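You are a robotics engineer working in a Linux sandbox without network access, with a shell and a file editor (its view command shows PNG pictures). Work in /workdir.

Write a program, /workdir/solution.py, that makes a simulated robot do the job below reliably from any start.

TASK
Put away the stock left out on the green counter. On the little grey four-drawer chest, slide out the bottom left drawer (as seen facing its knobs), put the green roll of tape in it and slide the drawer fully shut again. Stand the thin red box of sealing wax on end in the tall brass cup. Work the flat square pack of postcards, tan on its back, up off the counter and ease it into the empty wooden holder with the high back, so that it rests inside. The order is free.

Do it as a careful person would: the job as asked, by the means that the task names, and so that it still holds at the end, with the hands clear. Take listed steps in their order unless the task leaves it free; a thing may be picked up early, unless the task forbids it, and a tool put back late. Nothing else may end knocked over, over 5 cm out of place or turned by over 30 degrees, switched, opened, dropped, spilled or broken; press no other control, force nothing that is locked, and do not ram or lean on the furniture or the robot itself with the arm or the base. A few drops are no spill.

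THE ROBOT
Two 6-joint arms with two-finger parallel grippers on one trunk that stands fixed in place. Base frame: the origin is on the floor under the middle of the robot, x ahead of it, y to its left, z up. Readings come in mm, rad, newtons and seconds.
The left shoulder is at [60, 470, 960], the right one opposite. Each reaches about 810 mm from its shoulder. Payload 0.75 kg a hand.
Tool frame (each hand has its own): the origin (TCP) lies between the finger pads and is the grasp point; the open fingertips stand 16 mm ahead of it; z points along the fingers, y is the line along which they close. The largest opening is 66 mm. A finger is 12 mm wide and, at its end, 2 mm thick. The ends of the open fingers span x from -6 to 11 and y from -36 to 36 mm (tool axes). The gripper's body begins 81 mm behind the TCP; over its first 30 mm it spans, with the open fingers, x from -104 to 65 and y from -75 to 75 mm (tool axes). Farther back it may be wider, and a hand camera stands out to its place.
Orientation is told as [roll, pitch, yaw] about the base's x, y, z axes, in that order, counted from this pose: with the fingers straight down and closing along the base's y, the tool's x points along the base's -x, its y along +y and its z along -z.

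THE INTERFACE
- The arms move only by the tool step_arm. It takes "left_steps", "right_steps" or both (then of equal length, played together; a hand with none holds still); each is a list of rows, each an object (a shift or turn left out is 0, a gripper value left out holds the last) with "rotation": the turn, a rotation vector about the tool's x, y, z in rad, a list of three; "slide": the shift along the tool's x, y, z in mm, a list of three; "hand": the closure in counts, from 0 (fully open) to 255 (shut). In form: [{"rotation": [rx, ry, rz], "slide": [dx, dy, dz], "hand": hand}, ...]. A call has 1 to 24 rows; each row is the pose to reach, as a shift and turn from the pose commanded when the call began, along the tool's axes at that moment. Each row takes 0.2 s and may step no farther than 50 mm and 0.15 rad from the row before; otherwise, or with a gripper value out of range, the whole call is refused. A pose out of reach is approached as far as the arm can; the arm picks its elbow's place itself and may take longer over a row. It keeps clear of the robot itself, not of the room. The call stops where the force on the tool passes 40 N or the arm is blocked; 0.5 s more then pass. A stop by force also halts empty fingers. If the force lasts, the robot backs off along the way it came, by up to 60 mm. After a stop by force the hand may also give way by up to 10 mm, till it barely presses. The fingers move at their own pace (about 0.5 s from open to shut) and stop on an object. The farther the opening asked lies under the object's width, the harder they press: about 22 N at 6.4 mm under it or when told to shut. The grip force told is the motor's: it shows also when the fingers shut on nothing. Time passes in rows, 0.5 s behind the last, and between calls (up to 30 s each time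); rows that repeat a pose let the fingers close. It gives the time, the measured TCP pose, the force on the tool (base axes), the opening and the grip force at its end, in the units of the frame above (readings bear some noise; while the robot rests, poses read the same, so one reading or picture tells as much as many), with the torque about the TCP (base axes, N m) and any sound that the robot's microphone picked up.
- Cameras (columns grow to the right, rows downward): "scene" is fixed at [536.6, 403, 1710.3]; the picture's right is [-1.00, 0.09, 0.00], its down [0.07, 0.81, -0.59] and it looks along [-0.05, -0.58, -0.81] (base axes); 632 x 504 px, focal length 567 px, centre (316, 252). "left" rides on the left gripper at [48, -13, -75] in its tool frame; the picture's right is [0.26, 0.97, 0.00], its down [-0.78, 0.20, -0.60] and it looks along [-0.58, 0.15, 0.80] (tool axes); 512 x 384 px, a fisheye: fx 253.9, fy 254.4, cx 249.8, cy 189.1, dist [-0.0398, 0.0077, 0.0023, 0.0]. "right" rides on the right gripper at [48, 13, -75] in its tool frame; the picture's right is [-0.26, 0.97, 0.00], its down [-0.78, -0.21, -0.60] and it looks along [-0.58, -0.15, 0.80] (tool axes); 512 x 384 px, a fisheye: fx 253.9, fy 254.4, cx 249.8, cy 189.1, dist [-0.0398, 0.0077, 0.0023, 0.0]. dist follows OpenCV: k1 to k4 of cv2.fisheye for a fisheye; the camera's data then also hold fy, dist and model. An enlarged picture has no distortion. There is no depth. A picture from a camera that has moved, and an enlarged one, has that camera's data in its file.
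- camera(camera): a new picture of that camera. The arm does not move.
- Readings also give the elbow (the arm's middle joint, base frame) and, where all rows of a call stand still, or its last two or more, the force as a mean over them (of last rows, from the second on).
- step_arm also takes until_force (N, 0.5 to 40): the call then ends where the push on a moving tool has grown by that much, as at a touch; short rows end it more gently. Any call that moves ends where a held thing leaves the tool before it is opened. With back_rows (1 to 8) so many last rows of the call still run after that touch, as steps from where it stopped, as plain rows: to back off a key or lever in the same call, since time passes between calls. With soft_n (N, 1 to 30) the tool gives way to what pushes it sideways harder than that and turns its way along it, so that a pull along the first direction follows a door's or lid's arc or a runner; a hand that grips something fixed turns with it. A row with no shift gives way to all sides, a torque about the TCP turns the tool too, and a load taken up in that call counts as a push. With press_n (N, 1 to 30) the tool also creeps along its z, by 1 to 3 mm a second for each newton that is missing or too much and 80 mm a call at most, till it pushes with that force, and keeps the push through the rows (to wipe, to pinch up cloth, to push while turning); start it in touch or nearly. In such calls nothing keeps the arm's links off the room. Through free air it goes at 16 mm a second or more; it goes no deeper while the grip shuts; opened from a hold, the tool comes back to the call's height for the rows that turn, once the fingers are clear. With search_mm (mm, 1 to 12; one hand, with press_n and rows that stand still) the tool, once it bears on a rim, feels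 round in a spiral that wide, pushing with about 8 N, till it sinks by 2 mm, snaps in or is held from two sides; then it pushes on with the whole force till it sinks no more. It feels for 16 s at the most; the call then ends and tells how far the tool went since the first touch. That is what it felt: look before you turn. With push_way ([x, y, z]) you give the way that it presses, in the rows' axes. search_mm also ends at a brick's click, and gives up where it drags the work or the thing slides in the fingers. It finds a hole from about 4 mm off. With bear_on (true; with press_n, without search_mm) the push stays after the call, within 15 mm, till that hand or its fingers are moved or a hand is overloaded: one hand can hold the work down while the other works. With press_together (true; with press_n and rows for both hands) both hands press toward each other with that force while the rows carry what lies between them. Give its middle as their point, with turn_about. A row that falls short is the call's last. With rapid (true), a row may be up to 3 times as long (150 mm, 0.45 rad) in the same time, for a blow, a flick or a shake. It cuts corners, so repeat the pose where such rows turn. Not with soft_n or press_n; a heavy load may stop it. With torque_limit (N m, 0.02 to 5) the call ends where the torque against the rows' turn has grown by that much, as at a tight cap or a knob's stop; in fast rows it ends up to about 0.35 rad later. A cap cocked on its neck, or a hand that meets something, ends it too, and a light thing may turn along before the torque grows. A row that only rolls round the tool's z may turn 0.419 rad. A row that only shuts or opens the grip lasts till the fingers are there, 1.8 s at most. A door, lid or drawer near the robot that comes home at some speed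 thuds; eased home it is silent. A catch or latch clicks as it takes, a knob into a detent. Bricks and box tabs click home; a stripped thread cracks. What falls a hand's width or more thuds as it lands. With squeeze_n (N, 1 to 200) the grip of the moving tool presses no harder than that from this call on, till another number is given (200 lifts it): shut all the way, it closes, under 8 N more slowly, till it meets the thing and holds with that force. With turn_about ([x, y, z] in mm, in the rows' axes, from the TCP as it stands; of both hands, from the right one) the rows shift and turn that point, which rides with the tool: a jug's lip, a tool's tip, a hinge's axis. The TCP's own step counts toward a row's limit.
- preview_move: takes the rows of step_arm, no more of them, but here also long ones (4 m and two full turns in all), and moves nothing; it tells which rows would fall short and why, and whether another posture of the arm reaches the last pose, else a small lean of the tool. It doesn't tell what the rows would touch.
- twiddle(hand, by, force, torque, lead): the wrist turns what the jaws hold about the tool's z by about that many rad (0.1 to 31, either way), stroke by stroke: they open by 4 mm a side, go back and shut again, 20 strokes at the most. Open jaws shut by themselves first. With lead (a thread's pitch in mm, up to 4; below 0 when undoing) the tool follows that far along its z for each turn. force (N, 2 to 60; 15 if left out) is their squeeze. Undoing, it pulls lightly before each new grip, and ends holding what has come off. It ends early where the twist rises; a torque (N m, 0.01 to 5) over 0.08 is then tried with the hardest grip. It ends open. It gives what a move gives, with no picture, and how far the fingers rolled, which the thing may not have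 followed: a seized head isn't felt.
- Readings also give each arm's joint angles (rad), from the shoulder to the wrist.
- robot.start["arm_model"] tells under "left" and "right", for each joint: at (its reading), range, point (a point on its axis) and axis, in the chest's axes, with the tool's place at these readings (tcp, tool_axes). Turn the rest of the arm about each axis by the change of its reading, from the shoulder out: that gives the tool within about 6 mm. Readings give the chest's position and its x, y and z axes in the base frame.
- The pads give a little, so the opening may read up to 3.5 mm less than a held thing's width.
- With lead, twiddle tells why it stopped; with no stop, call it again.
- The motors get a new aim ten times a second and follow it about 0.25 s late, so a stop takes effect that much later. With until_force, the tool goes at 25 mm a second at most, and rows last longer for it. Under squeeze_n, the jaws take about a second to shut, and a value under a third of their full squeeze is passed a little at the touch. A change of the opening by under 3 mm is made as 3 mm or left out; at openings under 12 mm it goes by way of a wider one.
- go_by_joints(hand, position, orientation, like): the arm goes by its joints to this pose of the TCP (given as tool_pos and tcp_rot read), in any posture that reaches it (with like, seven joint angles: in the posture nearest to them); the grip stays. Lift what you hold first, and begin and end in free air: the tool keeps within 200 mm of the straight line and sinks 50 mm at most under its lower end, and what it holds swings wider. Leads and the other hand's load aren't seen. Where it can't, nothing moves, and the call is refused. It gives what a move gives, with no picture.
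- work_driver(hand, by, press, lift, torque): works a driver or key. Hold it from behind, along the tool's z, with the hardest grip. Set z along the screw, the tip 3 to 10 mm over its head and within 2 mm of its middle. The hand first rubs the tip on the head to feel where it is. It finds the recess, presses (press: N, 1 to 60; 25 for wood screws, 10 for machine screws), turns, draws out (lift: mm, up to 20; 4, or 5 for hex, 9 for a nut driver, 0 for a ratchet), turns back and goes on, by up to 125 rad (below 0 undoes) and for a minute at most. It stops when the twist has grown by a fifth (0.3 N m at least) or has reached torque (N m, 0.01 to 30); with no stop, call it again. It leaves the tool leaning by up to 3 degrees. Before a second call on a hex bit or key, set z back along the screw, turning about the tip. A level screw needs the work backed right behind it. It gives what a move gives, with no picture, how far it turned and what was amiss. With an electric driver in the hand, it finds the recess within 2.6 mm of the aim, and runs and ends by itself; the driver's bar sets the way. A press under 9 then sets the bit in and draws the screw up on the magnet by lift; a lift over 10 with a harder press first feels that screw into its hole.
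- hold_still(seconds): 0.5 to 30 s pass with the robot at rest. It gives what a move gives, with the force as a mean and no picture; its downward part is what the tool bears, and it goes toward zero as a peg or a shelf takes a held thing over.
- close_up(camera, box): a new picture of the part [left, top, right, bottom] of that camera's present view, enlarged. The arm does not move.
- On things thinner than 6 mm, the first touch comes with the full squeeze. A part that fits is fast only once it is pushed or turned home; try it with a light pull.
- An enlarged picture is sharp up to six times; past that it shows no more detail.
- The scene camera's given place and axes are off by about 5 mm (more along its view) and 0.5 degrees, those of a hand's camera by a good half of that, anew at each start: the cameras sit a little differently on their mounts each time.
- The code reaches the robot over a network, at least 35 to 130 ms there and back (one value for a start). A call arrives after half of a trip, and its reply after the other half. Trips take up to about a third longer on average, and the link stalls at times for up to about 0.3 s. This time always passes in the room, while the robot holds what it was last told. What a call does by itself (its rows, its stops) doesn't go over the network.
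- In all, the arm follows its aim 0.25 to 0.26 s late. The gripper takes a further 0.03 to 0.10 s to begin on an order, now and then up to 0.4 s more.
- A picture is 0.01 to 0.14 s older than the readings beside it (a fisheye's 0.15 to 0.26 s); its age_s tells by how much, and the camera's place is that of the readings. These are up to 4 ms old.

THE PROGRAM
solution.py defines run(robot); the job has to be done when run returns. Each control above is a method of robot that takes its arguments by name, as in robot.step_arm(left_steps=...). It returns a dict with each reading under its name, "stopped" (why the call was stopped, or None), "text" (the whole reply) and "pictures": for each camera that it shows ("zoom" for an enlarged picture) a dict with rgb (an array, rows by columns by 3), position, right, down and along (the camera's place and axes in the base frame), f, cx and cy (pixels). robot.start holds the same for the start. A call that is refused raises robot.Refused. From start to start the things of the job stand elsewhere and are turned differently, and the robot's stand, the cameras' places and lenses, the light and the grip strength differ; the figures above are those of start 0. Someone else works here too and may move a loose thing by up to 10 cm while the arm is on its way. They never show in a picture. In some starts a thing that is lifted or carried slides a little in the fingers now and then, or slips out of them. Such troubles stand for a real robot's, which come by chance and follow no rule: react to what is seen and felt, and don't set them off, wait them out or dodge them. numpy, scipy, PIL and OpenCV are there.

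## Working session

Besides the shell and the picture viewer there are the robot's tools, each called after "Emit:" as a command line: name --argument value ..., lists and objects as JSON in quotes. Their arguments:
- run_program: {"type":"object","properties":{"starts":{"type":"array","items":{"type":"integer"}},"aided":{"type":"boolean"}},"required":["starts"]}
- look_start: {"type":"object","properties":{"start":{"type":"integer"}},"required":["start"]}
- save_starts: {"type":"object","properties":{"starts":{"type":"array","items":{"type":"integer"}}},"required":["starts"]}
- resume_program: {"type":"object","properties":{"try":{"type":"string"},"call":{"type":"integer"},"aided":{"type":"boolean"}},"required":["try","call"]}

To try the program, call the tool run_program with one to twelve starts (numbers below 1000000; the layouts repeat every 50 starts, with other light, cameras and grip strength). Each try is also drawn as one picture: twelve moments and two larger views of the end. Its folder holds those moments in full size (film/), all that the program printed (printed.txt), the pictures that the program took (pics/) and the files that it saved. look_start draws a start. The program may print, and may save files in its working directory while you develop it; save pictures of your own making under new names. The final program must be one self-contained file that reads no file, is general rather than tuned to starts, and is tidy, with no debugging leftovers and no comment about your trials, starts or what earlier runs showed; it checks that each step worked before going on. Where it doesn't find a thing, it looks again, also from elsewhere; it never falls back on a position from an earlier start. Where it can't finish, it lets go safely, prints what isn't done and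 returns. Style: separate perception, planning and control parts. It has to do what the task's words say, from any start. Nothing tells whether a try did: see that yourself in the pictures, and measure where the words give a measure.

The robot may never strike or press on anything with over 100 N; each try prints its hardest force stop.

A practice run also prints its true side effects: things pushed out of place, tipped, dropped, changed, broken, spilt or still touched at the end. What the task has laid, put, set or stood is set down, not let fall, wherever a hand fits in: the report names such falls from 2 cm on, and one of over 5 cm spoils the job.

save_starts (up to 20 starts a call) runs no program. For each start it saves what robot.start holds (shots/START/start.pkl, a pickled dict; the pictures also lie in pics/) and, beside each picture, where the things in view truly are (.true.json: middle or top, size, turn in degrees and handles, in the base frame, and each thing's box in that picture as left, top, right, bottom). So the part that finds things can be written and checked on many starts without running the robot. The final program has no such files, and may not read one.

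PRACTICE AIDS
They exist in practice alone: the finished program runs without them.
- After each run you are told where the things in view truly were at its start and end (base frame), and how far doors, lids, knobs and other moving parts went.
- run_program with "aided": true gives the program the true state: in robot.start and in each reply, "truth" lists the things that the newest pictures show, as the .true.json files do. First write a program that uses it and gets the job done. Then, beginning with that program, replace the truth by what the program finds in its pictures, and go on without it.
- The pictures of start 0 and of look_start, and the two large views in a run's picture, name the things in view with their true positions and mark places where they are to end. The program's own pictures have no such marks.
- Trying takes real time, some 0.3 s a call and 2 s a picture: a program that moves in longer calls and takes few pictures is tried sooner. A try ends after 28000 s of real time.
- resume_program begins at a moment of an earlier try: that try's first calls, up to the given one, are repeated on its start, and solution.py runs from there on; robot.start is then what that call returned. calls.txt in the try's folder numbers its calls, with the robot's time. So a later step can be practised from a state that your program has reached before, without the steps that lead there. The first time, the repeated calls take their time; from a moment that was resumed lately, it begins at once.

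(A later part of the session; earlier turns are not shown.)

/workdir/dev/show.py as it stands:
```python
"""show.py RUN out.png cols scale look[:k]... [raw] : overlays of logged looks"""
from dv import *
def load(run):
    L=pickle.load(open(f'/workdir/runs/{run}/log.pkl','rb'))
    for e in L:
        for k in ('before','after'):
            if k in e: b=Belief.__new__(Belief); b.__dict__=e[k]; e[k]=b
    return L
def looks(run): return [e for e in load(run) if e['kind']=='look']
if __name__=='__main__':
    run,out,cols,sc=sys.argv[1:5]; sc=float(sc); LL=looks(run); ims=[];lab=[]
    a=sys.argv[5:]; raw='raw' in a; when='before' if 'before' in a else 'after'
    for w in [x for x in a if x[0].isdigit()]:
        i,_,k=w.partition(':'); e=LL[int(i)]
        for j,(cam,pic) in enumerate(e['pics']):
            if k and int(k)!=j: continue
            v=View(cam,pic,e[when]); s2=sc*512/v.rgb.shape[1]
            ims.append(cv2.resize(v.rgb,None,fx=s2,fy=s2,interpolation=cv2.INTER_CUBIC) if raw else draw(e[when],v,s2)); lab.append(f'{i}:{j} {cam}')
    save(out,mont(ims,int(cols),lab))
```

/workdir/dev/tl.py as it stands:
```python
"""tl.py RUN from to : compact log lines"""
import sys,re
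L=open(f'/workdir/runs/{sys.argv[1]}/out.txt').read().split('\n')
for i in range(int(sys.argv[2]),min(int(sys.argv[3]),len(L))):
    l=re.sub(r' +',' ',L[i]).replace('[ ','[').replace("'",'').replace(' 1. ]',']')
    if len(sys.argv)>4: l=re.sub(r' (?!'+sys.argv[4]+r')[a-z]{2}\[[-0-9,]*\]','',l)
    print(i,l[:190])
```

```bash
cd /workdir/dev; python3 tl.py 023_start320 292 326 | grep "rows\|shove" | cut -c1-150; python3 tl.py 023_start300 343 422 | grep "rows\|==\|PLAN t" | grep -v find | cut -c1-150; grep "take the pack" ../runs/023_start300/out.txt; ./py show.py 023_start300 /tmp/o.png 3 0.9 85 87 93:1 94 raw
```

```text
292 == shove pack right (call 260)
293  r 262 rows 12 to [397.8 -210.2 923.3] err [-2.2 -1.5 -1.1] F [-12. -9. -2.] gap 50.1 
295  r 264 rows 11 to [397.2 -210.7 891.7] err [-2.3 -1.7 -1.4] F [4. 2. 6.] gap 50.1 
296  r 265 rows 1 to [397.2 -210.6 890.9] err [-0.5 -1.1 -0.9] F [-2. -2. -2.] gap 50.1 
297  r 266 rows 1 to [397.2 -210.7 891.7] err [-0.9 0.1 -0.1] F [-1. 0. -8.] gap 50.1 
299  r 268 rows 4 to [396.9 -210.7 881.1] err [0. 0.3 4.8] F [1. 2. 14.] gap 50.1 touch
300  r 270 rows 43 to [314. -189.3 880.9] err [1.7 -0.3 4. ] F [11. 11. 0.] gap 50.1 touch
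301  r 271 rows 7 to [314.2 -189.4 924.2] err [-0.7 0.4 -0.2] F [-1. -1. -10.] gap 50.1 touch
304  r 272 rows 9 to [259.6 -289.8 1100.7] err [-2.5 -0. -0.1] F [-0. 0. -10.] gap 50.1 
317 == shove pack right (call 285)
318  r 287 rows 11 to [336.9 -186.4 922.8] err [-0.2 -0.8 -0. ] F [-10. -11. -2.] gap 50.1 
320  r 289 rows 11 to [336.8 -187.2 890. ] err [-1.3 -0.3 -1.2] F [2. 3. 8.] gap 50.1 
322  r 291 rows 3 to [336.9 -187.6 880.6] err [0.4 1.3 5. ] F [2. 4. 19.] gap 50.1 touch
323  r 293 rows 38 to [314.7 -189.1 880.4] err [1.5 -0.4 4.6] F [6. 7. -0.] gap 50.1 touch
324  r 294 rows 7 to [314.7 -189.3 923.9] err [-0.3 -0.7 -0.3] F [-0. -1. -10.] gap 50.1 touch
344 == shove pack right (call 293)
345  r 295 rows 16 to [503.5 -319.6 923.6] err [1.7 -1.7 0.3] F [-16. -4. -2.] gap 50.0 
347  r 297 rows 11 to [502.7 -318.7 891.3] err [0.2 -1.1 -0.2] F [4. 0. 6.] gap 50.0 
349  r 299 rows 4 to [502.6 -318.9 880. ] err [0.2 -0.7 4.6] F [3. -0. 12.] gap 50.0 touch
350  r 302 rows 50 to [367.9 -188.9 880. ] err [0.7 -1.8 4.4] F [12. 8. 0.] gap 50.0 touch
351  r 303 rows 7 to [368.5 -189.3 923.7] err [-0.3 -1.2 -0.4] F [-1. -2. -9.] gap 50.0 touch
354  r 304 rows 11 to [259.4 -289.6 1100.2] err [0.2 -1.3 0.1] F [9. 6. 6.] gap 50.0 
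356 PLAN take the pack: 80 [right, -90, 90, -27, 33, -15, 0] 3.1s
357 == peel_pack right (call 309)
358 == reach pack right (call 309)
359  r 311 rows 18 to [307.2 -179.4 885.7] err [-0.2 -0. -0.5] F [-3. -12. 4.] gap 38.1 
361  r 314 rows 4 to [324.9 -188.8 875.8] err [0.6 -0.8 -0.8] F [-0. 4. 5.] gap 38.1 
363  r 316 rows 4 to [335.3 -194.4 869.5] err [-2.4 1.7 1.2] F [-5. 4. 7.] gap 37.7 
364  r 317 rows 1 to [335.3 -194.4 869.5] err [-1.9 2.1 0.4] F [-7. 1. 0.] gap 38.1 
365  r 318 rows 1 to [335.3 -194.4 869.5] err [-1.9 2.1 0.4] F [-9. -3. 0.] gap 38.1 
366  r 319 rows 1 to [335.3 -194.4 869.5] err [-1.9 2.1 0.4] F [-9. 2. -2.] gap 38.1 
367  r 320 rows 1 to [335.3 -194.4 869.5] err [-1.3 1.5 0.4] F [-10. 6. 0.] gap 38.1 
369  r 322 rows 1 to [335.6 -194.3 869.3] err [-1.5 1.4 0.9] F [-13. 5. 10.] gap 38.5 
370  r 323 rows 1 to [335.6 -194.2 869.3] err [-1.6 1.4 0.8] F [-13. 5. 4.] gap 38.1 
371  r 324 rows 1 to [335.6 -194.2 869.3] err [-1.6 1.3 0.3] F [-17. 3. 4.] gap 38.1 
372  r 325 rows 1 to [335.6 -194.2 869.4] err [-1.6 1. 0.2] F [-12. 11. 1.] gap 38.1 
373  r 326 rows 1 to [335.6 -194.2 869.4] err [-2. 0.9 -0.1] F [-14. 2. 0.] gap 38.1 
374 == shut 6 (call 326)
376  r 328 rows 13 to [346.6 -193.7 916. ] err [10.2 -8.3 2.6] F [-0. -1. -8.] gap 12.2 touch
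377 == shut (call 328)
380  r 330 rows 4 to [346.5 -193.8 940.9] err [-1.4 1. 0.2] F [0. -3. -8.] gap 0.0 touch
381 == recover (call 330)
382 == give_up pack (call 330)
383  r 332 rows 9 to [324.8 -170.9 983.7] err [-0.8 0.5 -0.1] F [2. -3. -9.] gap 14.1 touch
384 == stow_pack (call 332)
387  r 333 rows 14 to [260.6 -290.8 1099.9] err [5.3 -7.4 0.1] F [5. 9. 9.] gap 14.1 
391 == look_closely holder (call 342)
393  r 343 rows 20 to [594.5 -270. 1031.4] err [5.9 -18.5 -0.8] F [-22. -6. -6.] gap 65.9 
395 == with_room pack (call 345)
397  r 346 rows 20 to [258.5 -290.1 1100.2] err [-0.1 -2.4 0.2] F [9. 7. 6.] gap 65.9 
399 == make_handy pack (call 347)
401 == shove pack right (call 347)
402  r 349 rows 13 to [418.4 -203.8 923.5] err [6.4 -10.6 0. ] F [-14. -8. -1.] gap 50.0 
404  r 351 rows 12 to [418.7 -202.6 891.2] err [-1.3 -0.2 -2.3] F [-1. -2. 3.] gap 50.0 
405  r 352 rows 1 to [418.7 -202.6 891.2] err [8.4 -11.2 0.3] F [-2. 0. -10.] gap 50.0 
406  r 353 rows 1 to [418.5 -202.8 891.4] err [0.2 0.6 0.1] F [2. -0. -2.] gap 50.0 
408  r 355 rows 5 to [418.1 -203.7 878.4] err [6.2 -7.4 6.8] F [0. 3. 15.] gap 50.0 touch
409  r 356 rows 18 to [368.5 -189.7 878.5] err [4.6 -1.6 6.2] F [13. 9. 4.] gap 49.6 touch
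410  r 357 rows 7 to [368.7 -189.7 922.6] err [0.2 -0.1 -0.3] F [-1. -2. -11.] gap 50.0 touch
413  r 358 rows 11 to [259.6 -289.8 1099.3] err [2.7 -3.2 -1.1] F [8. 8. 6.] gap 50.0 
415 PLAN take the pack: 93 [right, 90, 90, -49, 17, -5, -13] 9.7s
416 == peel_pack right (call 363)
417 == reach pack right (call 363)
418  r 366 rows 26 to [296.9 -154.3 874.3] err [9.7 -4.7 0.7] F [-4. -13. 6.] gap 31.1 
421 == recover (call 368)
PLAN take the pack: 93 ['right', 90, 90, -45, 19, -9, -9] 7.8s
SETBACK there is no room to take the pack
SETBACK there is no room to take the pack
PLAN take the pack: 80 ['right', -90, 90, -27, 33, -15, 0] 3.1s
SETBACK there is no room to take the pack
PLAN take the pack: 93 ['right', 90, 90, -49, 17, -5, -13] 9.7s
```

View /tmp/o.png

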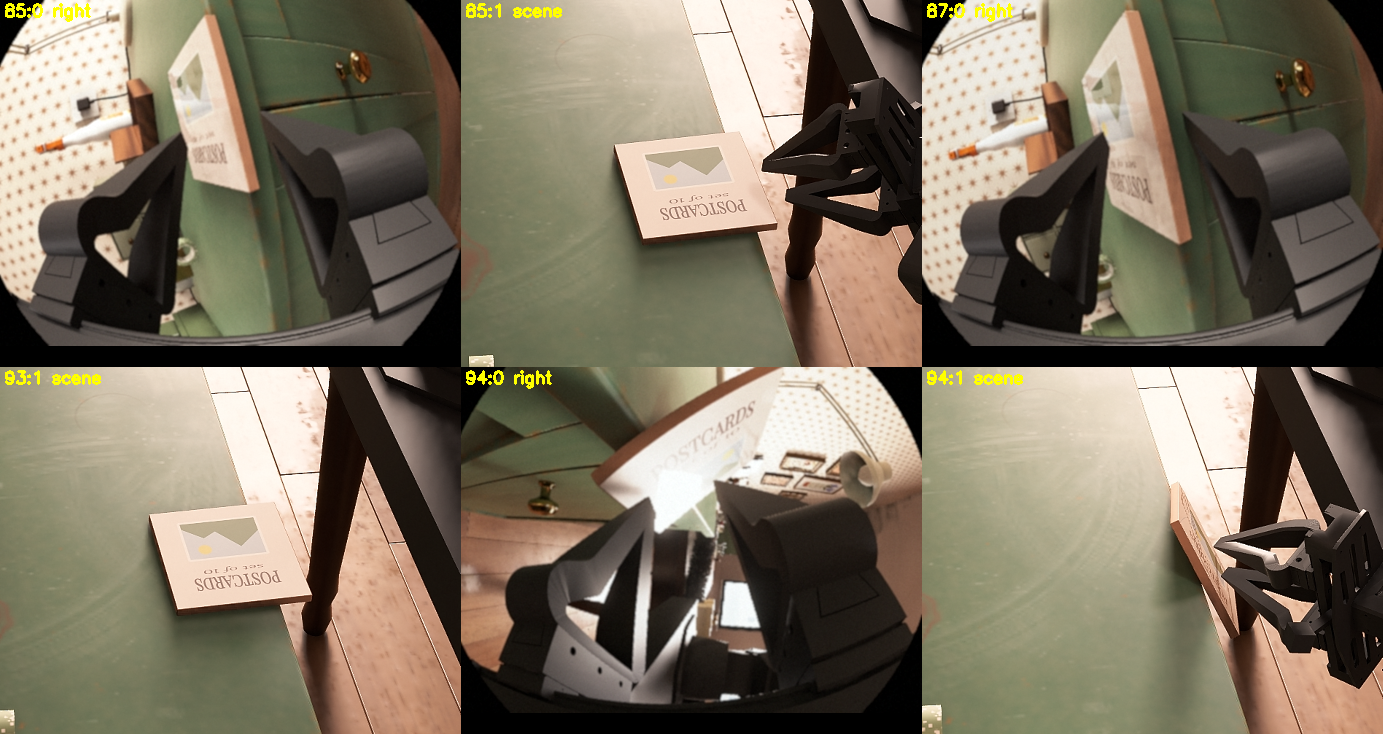

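```bash
cd /workdir/dev; ls; wc -l parts/*.py
```

```text
__pycache__
build.py
cache
cam.py
ck.py
common.py
drop.py
dv.py
ed.py
exp1.py
exp2.py
exp3.py
fl.py
good_011.py
harness.py
main.py
mf.py
mont.py
parts
parts_022
pl.py
py
rk.py
show.py
sm.py
sol.py
st.py
tl.py
trk.py
   115 parts/p1_geometry.py
   321 parts/p2_models.py
   382 parts/p3_perception.py
   315 parts/p4_search.py
   160 parts/p5_planning.py
   415 parts/p6_plans.py
   135 parts/p7_control.py
   343 parts/p8_job.py
  2186 total
```

```bash
cd /workdir/dev; cat parts/p8*.py
```

```text
# ======================================================================================================
# The job
# ======================================================================================================

ATTEMPTS, ROUNDS = 4, 2
GOOD_MERIT = 92
NUDGED = np.array([1.5, 1.5, 0, 0, 0, 0.015])
IN_FINGERS = np.array([2, 0.5, 2, 0.015, 0.05, 0.015])
SLID_IN_FINGERS = np.array([6, 0.7, 6, 0.02, 0.12, 0.02])
ON_RUNNERS = np.array([3, 0.3, 0.3, 0.002, 0.002, 0.002])


class Job:
    """The chores. Each goes by the present state of things, so it can be taken up again after a setback."""

    def __init__(self, robot):
        self.robot, self.belief = robot, Belief(robot.start)
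        self.eyes = Eyes(robot, self.belief)
        self.eyes.first_look()
        self.hands = {side: Hand(robot, self.belief, side) for side in ARMS}
        self.shoved = set()

    def work(self, chores):
        """Does the chores, going over them again if need be, and gives the names of those that are left."""
        for _ in range(ROUNDS):
            left = [name for name, chore in chores.items() if not self.attempt(chore)]
            if not left:
                break
        return left

    def attempt(self, chore):
        for count in range(ATTEMPTS):
            try:
                chore()
                return True
            except (Setback, self.robot.Refused) as setback:
                print(f"Setback: {setback}.")
                self.recover(keep_hold=count % 2 == 0 and not isinstance(setback, (NoRoom, NotFound)))
                if isinstance(setback, NotFound):
                    break
        return False

    def recover(self, keep_hold):
        """Notes what was lost, gets the hands clear and, unless told to keep it, lays down what they hold."""
        for side, hand in self.hands.items():
            with contextlib.suppress(Setback, self.robot.Refused):
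                if self.belief.held(side) and hand.gap < EMPTY_GAP:
                    self.give_up(self.belief.held(side))
                if hand.gripping and not self.belief.held(side):
                    hand.open(hand.gap + 14)
                if not hand.resting:
                    self.withdraw(hand)
        for side, hand in self.hands.items():
            with contextlib.suppress(Setback, self.robot.Refused):
                if self.belief.held(side) and not keep_hold:
                    self.put_down(hand)

    # ---- Chores

    def survey(self):
        self.rest()
        self.eyes.look("scene", *ARMS, watch=[name for name in COLOURS if not self.belief.parent(name)])

    def stow_wax(self):
        if self.awaits("wax"):
            self.find("cup")
            hand = self.holding("wax") or self.pick("wax", self.with_room("wax", plan_wax_grasp))
            self.set_in(hand, plan_wax_setting)

    def stow_tape(self):
        if self.awaits("tape"):
            self.slide_drawer(DRAWER_TRAVEL)
            hand = self.holding("tape") or self.pick("tape", self.with_room("tape", plan_tape_grasp))
            self.set_in(self.hand_over(hand) if hand.gap > TAPE_OUTER + TAPE_HALF else hand, plan_posting)

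    def stow_pack(self):
        if self.awaits("pack"):
            self.find("holder")
            hand = self.holding("pack") or self.peel_pack(*self.with_room("pack", plan_pack_grasp))
            self.set_in(hand, plan_pack_setting)

    def shut_drawer(self):
        self.slide_drawer(0)

    def clear_hands(self):
        for side, hand in self.hands.items():
            if self.belief.held(side):
                self.put_down(hand)
        self.rest()

    # ---- Skills

    def slide_drawer(self, extension):
        belief = self.belief
        if "drawer" not in belief.ties:
            self.find("chest")
            belief.put("drawer", DRAWER_SHUT, 0.2 * ON_RUNNERS, "chest")
        if abs(drawer_extension(belief) - extension) < 3:
            return
        in_the_way = "cup" if cup_before_drawer(belief) and "cup" not in self.shoved else "tape"
        grasp = self.with_room(in_the_way, lambda belief, least=0: plan_knob_grasp(belief, extension, least))
        hand = self.reach("drawer", grasp)
        self.grip(hand, grasp, force=10)
        try:
            hand.move(belief["chest"] @ drawer_at(extension + (2 if extension else -4)) @ grasp.grip, step=3, within=None)
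        finally:
            self.leave_knob(hand, grasp)
        if abs(drawer_extension(belief) - extension) >= 3:
            raise Setback("the drawer has not slid all the way")

    def leave_knob(self, hand, grasp):
        """Lets go of the knob and sees how far the drawer is out."""
        belief = self.belief
        felt = DRAWER_SHUT[0, 3] - (inverse(belief["chest"]) @ hand.tool @ inverse(grasp.grip))[0, 3]
        poses = drawer_at([np.clip(felt, 0, DRAWER_TRAVEL), *np.linspace(0, DRAWER_TRAVEL, 7)])
        belief.put("drawer", poses[0], ON_RUNNERS, "chest")
        belief.loosen("chest", NUDGED)
        hand.open(KNOB_GAP)
        hand.move(backed(hand.tool, 45), step=10, within=None)
        views = self.eyes.look(hand.side, "close-up", closely=middle_of(belief, "drawer"))
        self.eyes.locate(views, "drawer", [Place(where, ON_RUNNERS, "chest") for where in poses])

    def hand_over(self, giver):
        """Passes the tape to the other hand, which takes it by its faces and so fits into the drawer with it."""
        self.rest()
        showing, grasp = plan_handover(self.belief, giver.side)
        giver.travel(showing)
        self.check_load(giver)
        taker = self.take("tape", grasp)
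        giver.open()
        giver.move(backed(giver.tool, 50), step=12, within=None)
        self.rest()
        self.check_load(taker)
        return taker

    def peel_pack(self, grasp, lifted, grip):
        """Hooks a finger under the pack's overhang, tips the pack up on its far edge and takes it by its faces."""
        hand = self.reach("pack", grasp, (35, 14))
        pack = self.belief["pack"]
        self.eyes.tumbled.add("pack")
        hand.shut(6)
        self.belief.put("pack", inverse(grip), SLID_IN_FINGERS, hand.side)
        with contextlib.suppress(Slipped):
            hand.move(pack @ lifted, step=4, within=None)
        hand.shut()
        hand.move(raised(pack @ lifted, 25), within=None)
        self.check_load(hand)
        return hand

    def shove(self, name, shove):
        """Moves a thing along the counter with the fingertips."""
        belief, hand, planned = self.belief, self.hands[shove.side], self.belief[name]
        clear, near, touching, *moving, leaving = shove.tools
        hand.open(SHOVE_GAP)
        hand.travel(clear)
        for tool, within in ((near, 2), (touching, None)):
            self.eyes.look(hand.side)
            self.insist(name, planned)
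            hand.move(tool, step=3, within=within)
        self.shoved.add(name)
        try:
            hand.move(*moving, step=4, within=None)
        finally:
            belief.put(name, moving[-1] @ inverse(touching) @ planned)
            belief.missing.add(name)
        hand.move(leaving, within=None)

    def with_room(self, name, plan):
        """The plan's outcome; where it finds no good way, the named thing is first moved to a handier place."""
        self.rest()
        try:
            return plan(self.belief, GOOD_MERIT)
        except NoRoom:
            if self.belief.knows(name) and not self.belief.parent(name):
                with contextlib.suppress(NoRoom):
                    self.make_handy(name)
        self.rest()
        return plan(self.belief)

    def make_handy(self, name):
        if name in ("pack", "cup"):
            self.shove(name, plan_pack_drag(self.belief) if name == "pack" else plan_cup_push(self.belief))
        else:
            grasp = plan_wax_lift(self.belief) if name == "wax" else plan_tape_grasp(self.belief, any_arm=True)
            self.put_down(self.pick(name, grasp))
        self.find(name)

    def pick(self, name, grasp):
        hand = self.take(name, grasp)
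        hand.move(raised(hand.tool, 35), within=None)
        self.check_load(hand)
        return hand

    def take(self, name, grasp):
        hand = self.reach(name, grasp)
        self.grip(hand, grasp)
        self.belief.put(name, inverse(grasp.grip), IN_FINGERS, hand.side)
        self.eyes.tumbled.add(name)
        return hand

    def reach(self, name, grasp, stops=(STAND_OFF, 22)):
        """Brings the open fingers round a thing in stages, looking at it after each."""
        belief, hand = self.belief, self.hands[grasp.side]
        planned = belief[name]
        hand.open(grasp.gap)
        hand.travel(backed(planned @ grasp.grip, stops[0]))
        for back in (*stops[1:], 0, 0):
            self.eyes.look(hand.side, *["close-up"] * (back == stops[1]), closely=planned[:3, 3])
            self.insist(name, planned)
            hand.move(backed(belief[name] @ grasp.grip, back), step=6 if back else 4, within=4 if back else 1.5)
        return hand

    def set_in(self, hand, plan):
        """Brings a held thing into its container in stages, looking before each, and leaves it there."""
        belief, name = self.belief, self.belief.held(hand.side)
        container = HOMES[name][0]
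        self.rest()
        planned = belief[container]
        hand.travel(planned @ plan(belief, hand.side).tools[0])
        self.check_load(hand, planned[:3, 3])
        self.insist(container, planned)
        setting, hold = plan(belief, hand.side), belief.within_parent(name)
        hand.travel(belief[container] @ setting.tools[0])
        for count, tool in enumerate(setting.tools[1:], 2):
            self.check_load(hand, planned[:3, 3])
            self.insist(container, planned)
            slide = inverse(belief.within_parent(name)) @ hold
            if SHAPES[name].distance(carry(slide, SHAPES[name].skin)).max() > 7:
                raise Setback(f"the {name} has slid in the fingers")
            hand.move(belief[container] @ tool, step=4, within=2 if count < len(setting.tools) else None)
        self.let_go(hand, setting.gap)
        if setting.afterwards:
            hand.move(*belief[container] @ np.array(setting.afterwards), step=3, within=None)
        self.confirm(hand, name)

    def put_down(self, hand):
        tool = plan_put_down(self.belief, hand.side)
        hand.travel(raised(tool, 40))
        self.check_load(hand)
        hand.move(raised(tool, 10))
        hand.move(tool, step=3, within=None)
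        self.let_go(hand, hand.gap + 12)
        self.withdraw(hand)

    def let_go(self, hand, gap):
        name = self.belief.held(hand.side)
        self.belief.put(name, self.belief[name], LET_GO)
        hand.open(gap, rows=4)

    def withdraw(self, hand):
        hand.move(plan_way_out(self.belief, hand.side), within=None)

    def rest(self):
        """Takes the empty hands out of the way."""
        for side, hand in self.hands.items():
            if not hand.resting and not self.belief.held(side):
                hand.travel(plan_rest(self.belief, side))
                hand.open()
                hand.resting = True

    # ---- Looking and checking

    def holding(self, name):
        return self.hands.get(self.belief.parent(name))

    def awaits(self, name):
        """Whether a thing is still to be put away; if so, it is held or has just been seen."""
        if not self.belief.parent(name):
            self.find(name)
        return self.belief.parent(name) != HOMES[name][0]

    def find(self, name):
        """Makes sure where a thing is: by a look over the counter, else closely, else by a search from elsewhere."""
        belief = self.belief
        spots = search_spots(belief, name)
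        self.rest()
        evidence = self.eyes.look_for(name, "scene", "close-up", *ARMS, closely=spots[0])
        if evidence > AMPLE_EVIDENCE:
            return
        for spot in spots:
            if not belief.knows(name):
                evidence = self.look_closely(name, spot)
            if belief.knows(name):
                closer = self.look_closely(name, middle_of(belief, name))
                if closer > 0 and closer + max(evidence, 0) / 2 > GOOD_EVIDENCE:
                    return
            if name in belief.ties:
                self.give_up(name)
        raise NotFound(f"the {name} is not to be seen")

    def look_closely(self, name, point):
        side, tool = plan_lookout(self.belief, point)
        if not self.hands[OTHER[side]].resting:
            self.rest()
        self.hands[side].travel(tool)
        return self.eyes.look_for(name, side, "close-up", closely=point)

    def confirm(self, hand, name):
        """Withdraws the hand that has let go of a thing, and makes sure that the thing is in its place."""
        belief, container = self.belief, HOMES[name][0]
        self.withdraw(hand)
        belief.put(name, inverse(belief[container]) @ belief[name], LET_GO, container)
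        if self.eyes.look_for(name, hand.side, "close-up", closely=middle_of(belief, name)) < GOOD_EVIDENCE:
            self.find(name)
        if belief.parent(name) != container:
            raise Setback(f"the {name} is not in the {container}")

    def give_up(self, name):
        """Notes that a thing is no longer known to be where it was; from a hand or a container it may have fallen."""
        belief = self.belief
        if belief.parent(name):
            belief.put(name, shift(*belief[name][:2, 3], COUNTER_TOP) @ POSTURES[name][0][0])
        belief.missing.add(name)

    def insist(self, name, planned):
        """Breaks off an approach if a thing is no longer where it was when the approach was planned."""
        distance, angle = apart(planned, self.belief[name])
        if not self.belief.knows(name) or distance > 15 or angle > 0.15:
            raise Setback(f"the {name} has moved")

    def grip(self, hand, grasp, force=200):
        if abs(hand.shut(force) - grasp.width + 1) > 4.5:
            hand.open(grasp.gap)
            raise Setback("the fingers did not meet what they should")

    def check_load(self, hand, closely=None):
        """Sees how a held thing sits in the fingers."""
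        belief, name = self.belief, self.belief.held(hand.side)
        held = belief.within_parent(name)
        belief.loosen(name, 0.5 * IN_FINGERS)
        views = self.eyes.look(hand.side, "close-up", closely=belief[name][:3, 3] if closely is None else closely)
        swung = inverse(pinch(8)) @ spin(1, [0, -15, 15, -30, 30, -50, 50, -70, 70]) @ pinch(8) @ held
        self.eyes.locate(views, name, [Place(held, IN_FINGERS, hand.side),
                                       *(Place(where, SLID_IN_FINGERS, hand.side) for where in swung)])


def run(robot):
    job = Job(robot)
    chores = {"a look over the counter": job.survey, "the wax in the cup": job.stow_wax,
              "the tape in the drawer": job.stow_tape, "the drawer shut": job.shut_drawer,
              "the postcards in the holder": job.stow_pack, "the hands clear": job.clear_hands}
    for name in job.work(chores):
        print(f"Not done: {name}.")
```

```bash
cd /workdir/dev; cat parts/p7*.py; cat parts/p5*.py
```

```text
# ======================================================================================================
# Control: one arm and its gripper
# ======================================================================================================

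STILL = np.array([1, 1.5, 2, 3, 3, 6]) / 1000
GENTLE_ROW = np.array([20, 12, 12, 30, 30, 40]) / 1000
TWIST_WEIGHTS = np.array([1, 1, 1, 40, 40, 40])
MOST_ROWS = 24
EMPTY_GAP = 3.0
HELD_UP = 16.0


class Hand:
    """Moves an arm so that its tool, as the belief has it, goes where it is told.

    The joints stick: each rests off its command, to one side after moving up and to the other after moving
    down. Commands lead by that lag, which is learnt as the arm goes, and by the play of the gears.
    """

    def __init__(self, robot, belief, side):
        self.robot, self.belief, self.side, self.arm = robot, belief, side, ARMS[side]
        self.reply, self.command, self.lag_error = robot.start, None, np.zeros((2, 6))
        self.resting = self.gripping = False
        self._anchor()

    @property
    def tool(self):
        return self.belief[self.side]

    @property
    def gap(self):
        return self.belief.gap[self.side]

    def room(self, **how):
        return Room(self.belief, self.side, **how)

    def travel(self, tool):
        """Goes to a pose by any free way."""
        room = self.room()
        self._follow(joint_line(room.route(room.joints(tool)), 40), gently=False)

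    def move(self, *tools, step=6.0, within=2.0):
        """Goes straight through the poses and trims the last one; within=None is for moves that touch things."""
        tools = (self.tool, *tools)
        path = self.room().joints(np.concatenate([between(a, b, step) for a, b in zip(tools, tools[1:])]))
        if self.arm.leeway(path).min() < -0.09:
            raise Setback(f"the {self.side} arm cannot reach")
        self._follow(path, learn=within is not None)
        for _ in range(0 if within is None else 4):
            links = self.belief.links(self.side)
            error = TWIST_WEIGHTS * to_twist(inverse(self.tool) @ tools[-1])
            if length(error) < within:
                break
            if length(error) > HELD_UP:
                raise Setback(f"the {self.side} arm is held up")
            effects = TWIST_WEIGHTS[:, None] * adjoint(inverse(self.tool)) @ self.arm.jacobian(links)
            change = np.linalg.pinv(effects * [1, 0, 0, 1, 1, 1], rcond=1e-3) @ error
            if length(effects @ change - error) > 0.75 * within:
                change = path[-1] - links
            self._follow([links + change])

    def open(self, gap=FULL_GAP, rows=2):
        """Opens or narrows the fingers to a gap, the more slowly the more rows it takes."""
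        gaps, self.gripping = np.linspace(self.gap, gap, rows + 1)[1:], False
        self._call([{"hand": int(np.clip(255 * (1 - part / FULL_GAP), 0, 255))} for part in gaps], squeeze_n=200)

    def shut(self, force=200):
        """Shuts the fingers and gives the gap at which they stop."""
        self.gripping = True
        self._call([{"hand": 255}] * 3, squeeze_n=force)
        return self.gap

    def _lag(self, motors, ways):
        up, down = self.arm.dead_band(motors) + self.lag_error
        return (up + down) / 2 + ways * (up - down) / 2

    def _follow(self, path, gently=True, learn=True):
        """Runs through true joint angles."""
        belief, side = self.belief, self.side
        reached, motors, ways = belief.links(side), belief.motors[side], np.zeros(6)
        turning, commands, self.resting = motors, [self.arm.solve(self.command)], False
        for goal in path:
            change = goal - reached
            moving = (np.abs(change) > STILL) | (np.sign(change) == ways)
            turning = np.where(moving & (np.sign(change) == -ways), motors, turning)
            reached, ways = np.where(moving, goal, reached), np.where(moving, np.sign(change), ways)
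            motors = np.where(moving, goal - belief.state(side + " joints") + belief.play(side) * ways, motors)
            commands.append(motors - self._lag(motors, ways))
        if gently:
            rows = int((np.abs(commands[-1] - commands[-2]) / GENTLE_ROW).max()) + 2
            commands[-2:] = np.linspace(commands[-2], commands[-1], rows)
        belief.moved(side, turning)
        self._drive(commands[1:])
        if gently and learn:
            self.lag_error += 0.5 * np.clip(belief.motors[side] - motors, -0.012, 0.012) * [ways > 0, ways < 0]

    def _drive(self, commands):
        tools = [self.command]
        for tool in self.arm.tool(np.array(commands)):
            distance, angle = apart(tools[-1], tool)
            tools += list(between(tools[-1], tool, 28)) if distance > 48 or angle > 0.14 else [tool]
        for first in range(1, len(tools), MOST_ROWS):
            batch = tools[first:first + MOST_ROWS]
            twists = [to_twist(inverse(self.command) @ tool) for tool in batch]
            self._call([{"slide": twist[:3].tolist(), "rotation": twist[3:].tolist()} for twist in twists])
            self.command = batch[-1]
            for side in ARMS:
                if self.belief.held(side) and self.belief.gap[side] < EMPTY_GAP:
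                    raise Slipped(f"the {self.belief.held(side)} has slipped out")

    def _call(self, rows, **options):
        self._read(self.robot.step_arm(**{self.side + "_steps": rows}, **options))
        stopped = "out of reach" if "out of reach" in self.reply["text"] else self.reply["stopped"]
        if stopped:
            self._anchor()
            raise (Slipped if "left the tool" in stopped else Setback)(f"the {self.side} arm was stopped: {stopped}")

    def _anchor(self):
        """Gives the arm a known command under which it stays where it is."""
        motors = self.belief.motors[self.side]
        self.command = self.arm.tool(motors - self._lag(motors, 0))
        orientation = Rotation.from_matrix(self.command[:3, :3] @ FINGERS_DOWN).as_euler("xyz")
        try:
            self._read(self.robot.go_by_joints(hand=self.side, position=self.command[:3, 3].tolist(),
                                               orientation=orientation.tolist(), like=self.reply[self.side + "_joint angles"]))
        except self.robot.Refused:
            self.command = self.arm.tool(motors)

    def _read(self, reply):
        self.reply = reply
        for side, arm in ARMS.items():
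            self.belief.moved(side, arm.from_reading(reply[side + "_joint angles"]))
            self.belief.gap[side] = reply[side + "_opening"]


# ======================================================================================================
# Planning: room to move, and ways through it
# ======================================================================================================

BODY_MARGIN = 8.0
ARM_MARGIN = 15.0
TRAVEL_MARGIN = 22.0
AMPLE = 30.0
JOINT_REACH = np.array([600, 600, 450, 170, 200, 110])
CHANCE = np.random.default_rng(0)


def joint_line(corners, step):
    """Joint angles along straight lines through the corners (the first left out), about a step of the hand apart."""
    return np.concatenate([np.linspace(a, b, int(length((b - a) * JOINT_REACH) / step) + 2)[1:]
                           for a, b in zip(corners, corners[1:])])


def distance_from(belief, name):
    into = inverse(belief[name])
    return lambda points: SHAPES[name].distance(carry(into, points))


def least_distance(obstacles, centres, radii):
    """For each row of balls, their least distance from the obstacles, up to AMPLE."""
    middles, least = centres.mean(0), np.full(len(centres), AMPLE)
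    reaches = radii + length(centres - middles).max(0) + AMPLE
    for distance in obstacles:
        near = distance(middles) < reaches
        if near.any():
            least = np.minimum(least, (distance(centres[:, near]) - radii[near]).min(-1))
    return least


class Room:
    """What one arm has to keep clear of, with its fingers opened to a gap and with or without what it holds."""

    def __init__(self, belief, side, gap=None, load=True, ignore=()):
        self.belief, self.side, self.arm = belief, side, ARMS[side]
        self.flex, self.offsets = from_twist(belief.state(side)), belief.state(side + " joints").copy()
        held = belief.held(side)
        self.bare = self.arm.hand_balls(belief.gap[side] if gap is None else gap)
        self.balls = self.bare.copy()
        self.balls[-len(self.arm.body):, 3] += BODY_MARGIN
        if held and load:
            skin = carry(inverse(belief[side]) @ belief[held], SHAPES[held].skin)
            self.balls = np.r_[self.balls, np.c_[skin, np.zeros(len(skin))]]
        centres, radii = belief.balls(OTHER[side])
        self.obstacles = [ROBOT_STAND.distance]
        if OTHER[side] not in ignore:
            self.obstacles.append(lambda points: (length(points[..., None, :] - centres) - radii).min(-1) - ARM_MARGIN)
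        self.obstacles += [distance_from(belief, name) for name in belief.things()
                           if name not in (*ignore, held) and belief.parent(name) not in ignore]

    def joints(self, tools):
        return self.arm.solve(tools @ inverse(self.flex))

    def clearance(self, q):
        """The least distance from anything, for each row of joint angles.

        The robot itself refuses to go near its stand, and it judges that by its uncorrected readings.
        """
        links, link_radii = self.arm.link_balls(q)
        centres = np.concatenate([links, carry(self.arm.tool(q) @ self.flex, self.balls[:, :3])], -2)
        as_read = carry(self.arm.tool(q - self.offsets), self.bare[:, :3])
        return np.minimum(least_distance(self.obstacles, centres, np.r_[link_radii + BODY_MARGIN, self.balls[:, 3]]),
                          least_distance([ROBOT_STAND.distance], as_read, self.bare[:, 3] + BODY_MARGIN))

    def ease(self, *stages, margin=0):
        """For each candidate, the least of its stages' clearances over the margin and joint leeways (0.01 rad = 1 mm).

        The stages follow each other, so no joint may have to go the long way round between them.
        """
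        joints = [self.joints(tools) for tools in stages]
        ease = 100 * np.min([np.minimum(self.arm.leeway(q), 2.5 - np.abs(q - joints[0]).max(-1)) for q in joints], axis=0)
        for q in joints:
            open_still = np.flatnonzero(ease > 0)
            for first in range(0, len(open_still), 400):
                chunk = open_still[first:first + 400]
                ease[chunk] = np.minimum(ease[chunk], self.clearance(q[chunk]) - margin)
        return ease

    def effort(self, tools):
        """A small cost for the way from where the arm is."""
        return length((self.joints(tools) - self.belief.links(self.side)) * JOINT_REACH) / 200

    def run(self, tools, ways, margin, most, step=4.0):
        """How far each tool pose can go along its way with this ease; below zero if it lacks that from the start."""
        spare = self.ease(tools, margin=margin)
        run, going = np.minimum(spare, 0), np.flatnonzero(spare > 0)
        for distance in np.arange(step, most + step, step):
            ahead = self.ease(pose(distance * ways[going]) @ tools[going], margin=margin)
            run[going] += step * spare[going] / (spare[going] - np.minimum(ahead, 0))
            spare[going] = ahead
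            going = going[ahead > 0]
        return run

    def route(self, goal):
        """Corners of a free way in joint space from where the arm is to the goal; straight if that will do."""
        start = self.belief.links(self.side)
        ways = [[start, goal]]
        for spread, count in itertools.product((0.12, 0.25, 0.45), (1, 2)):
            for _ in range(60):
                mixes = np.sort(CHANCE.uniform(0, 1, (count, 1)), axis=0)
                vias = start + (goal - start) * mixes + spread * (CHANCE.normal(size=(count, 6)) - np.eye(6)[1])
                if self.arm.leeway(vias).min() > 0:
                    ways.append([start, *vias, goal])
        ways.sort(key=lambda corners: length(np.diff(corners, axis=0) * JOINT_REACH).sum())
        ends = self.clearance(np.array([start, goal]))
        for corners in ways:
            path = joint_line(corners, 25)
            from_ends = length((path[:, None] - [start, goal]) * JOINT_REACH)
            if (self.clearance(path) > np.minimum((ends - 2 + 0.15 * from_ends).min(1), TRAVEL_MARGIN)).all():
                return corners
        raise Setback(f"the {self.side} arm has no free way")


def optimise(merit, bounds, rounds=10, count=160):
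    """The best values within their bounds and their merit, by the cross-entropy method; merit takes an array of each."""
    low, high = np.transpose(bounds)
    samples = CHANCE.uniform(low, high, (8 * count, len(low)))
    for _ in range(rounds):
        merits = merit(*samples.T)
        best = samples[np.argsort(-merits)[:count // 8]]
        fresh = CHANCE.multivariate_normal(best[:count // 16].mean(0), 1.5 * np.atleast_2d(np.cov(best.T)), count)
        samples = np.r_[best[:count // 16], np.clip(fresh, low, high)]
    return merits.max(), best[0]


def best_plan(what, merit, bounds, *choices, least=0):
    """The choices and values, in that order, with the most merit, which has to pass the least."""
    outcomes = [(*optimise(functools.partial(merit, *chosen), bounds), chosen) for chosen in itertools.product(*choices)]
    most, values, chosen = max(outcomes, key=lambda outcome: outcome[0])
    if most <= least:
        raise NoRoom(f"there is no room to {what}")
    return (*chosen, *values)


def rated(ease, cost, enough=8.0):
    """Merit of a candidate: more for ease up to enough, less for cost, and not above zero without room."""
    return np.where(ease > 0, np.maximum(100 + 2 * np.minimum(ease, enough) - cost, 1), ease)


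def heading_to(side, point):
    return azimuth(point - ARMS[side].shoulder)


def backed(tools, distance):
    return tools @ shift(z=-distance)


def raised(poses, height):
    return shift(z=height) @ poses


def pinch(depth=0):
    """The tool's pose from a point that lies between its pads, this far behind the fingertips."""
    return shift(-3.5, 0, depth - FINGERTIP)
```

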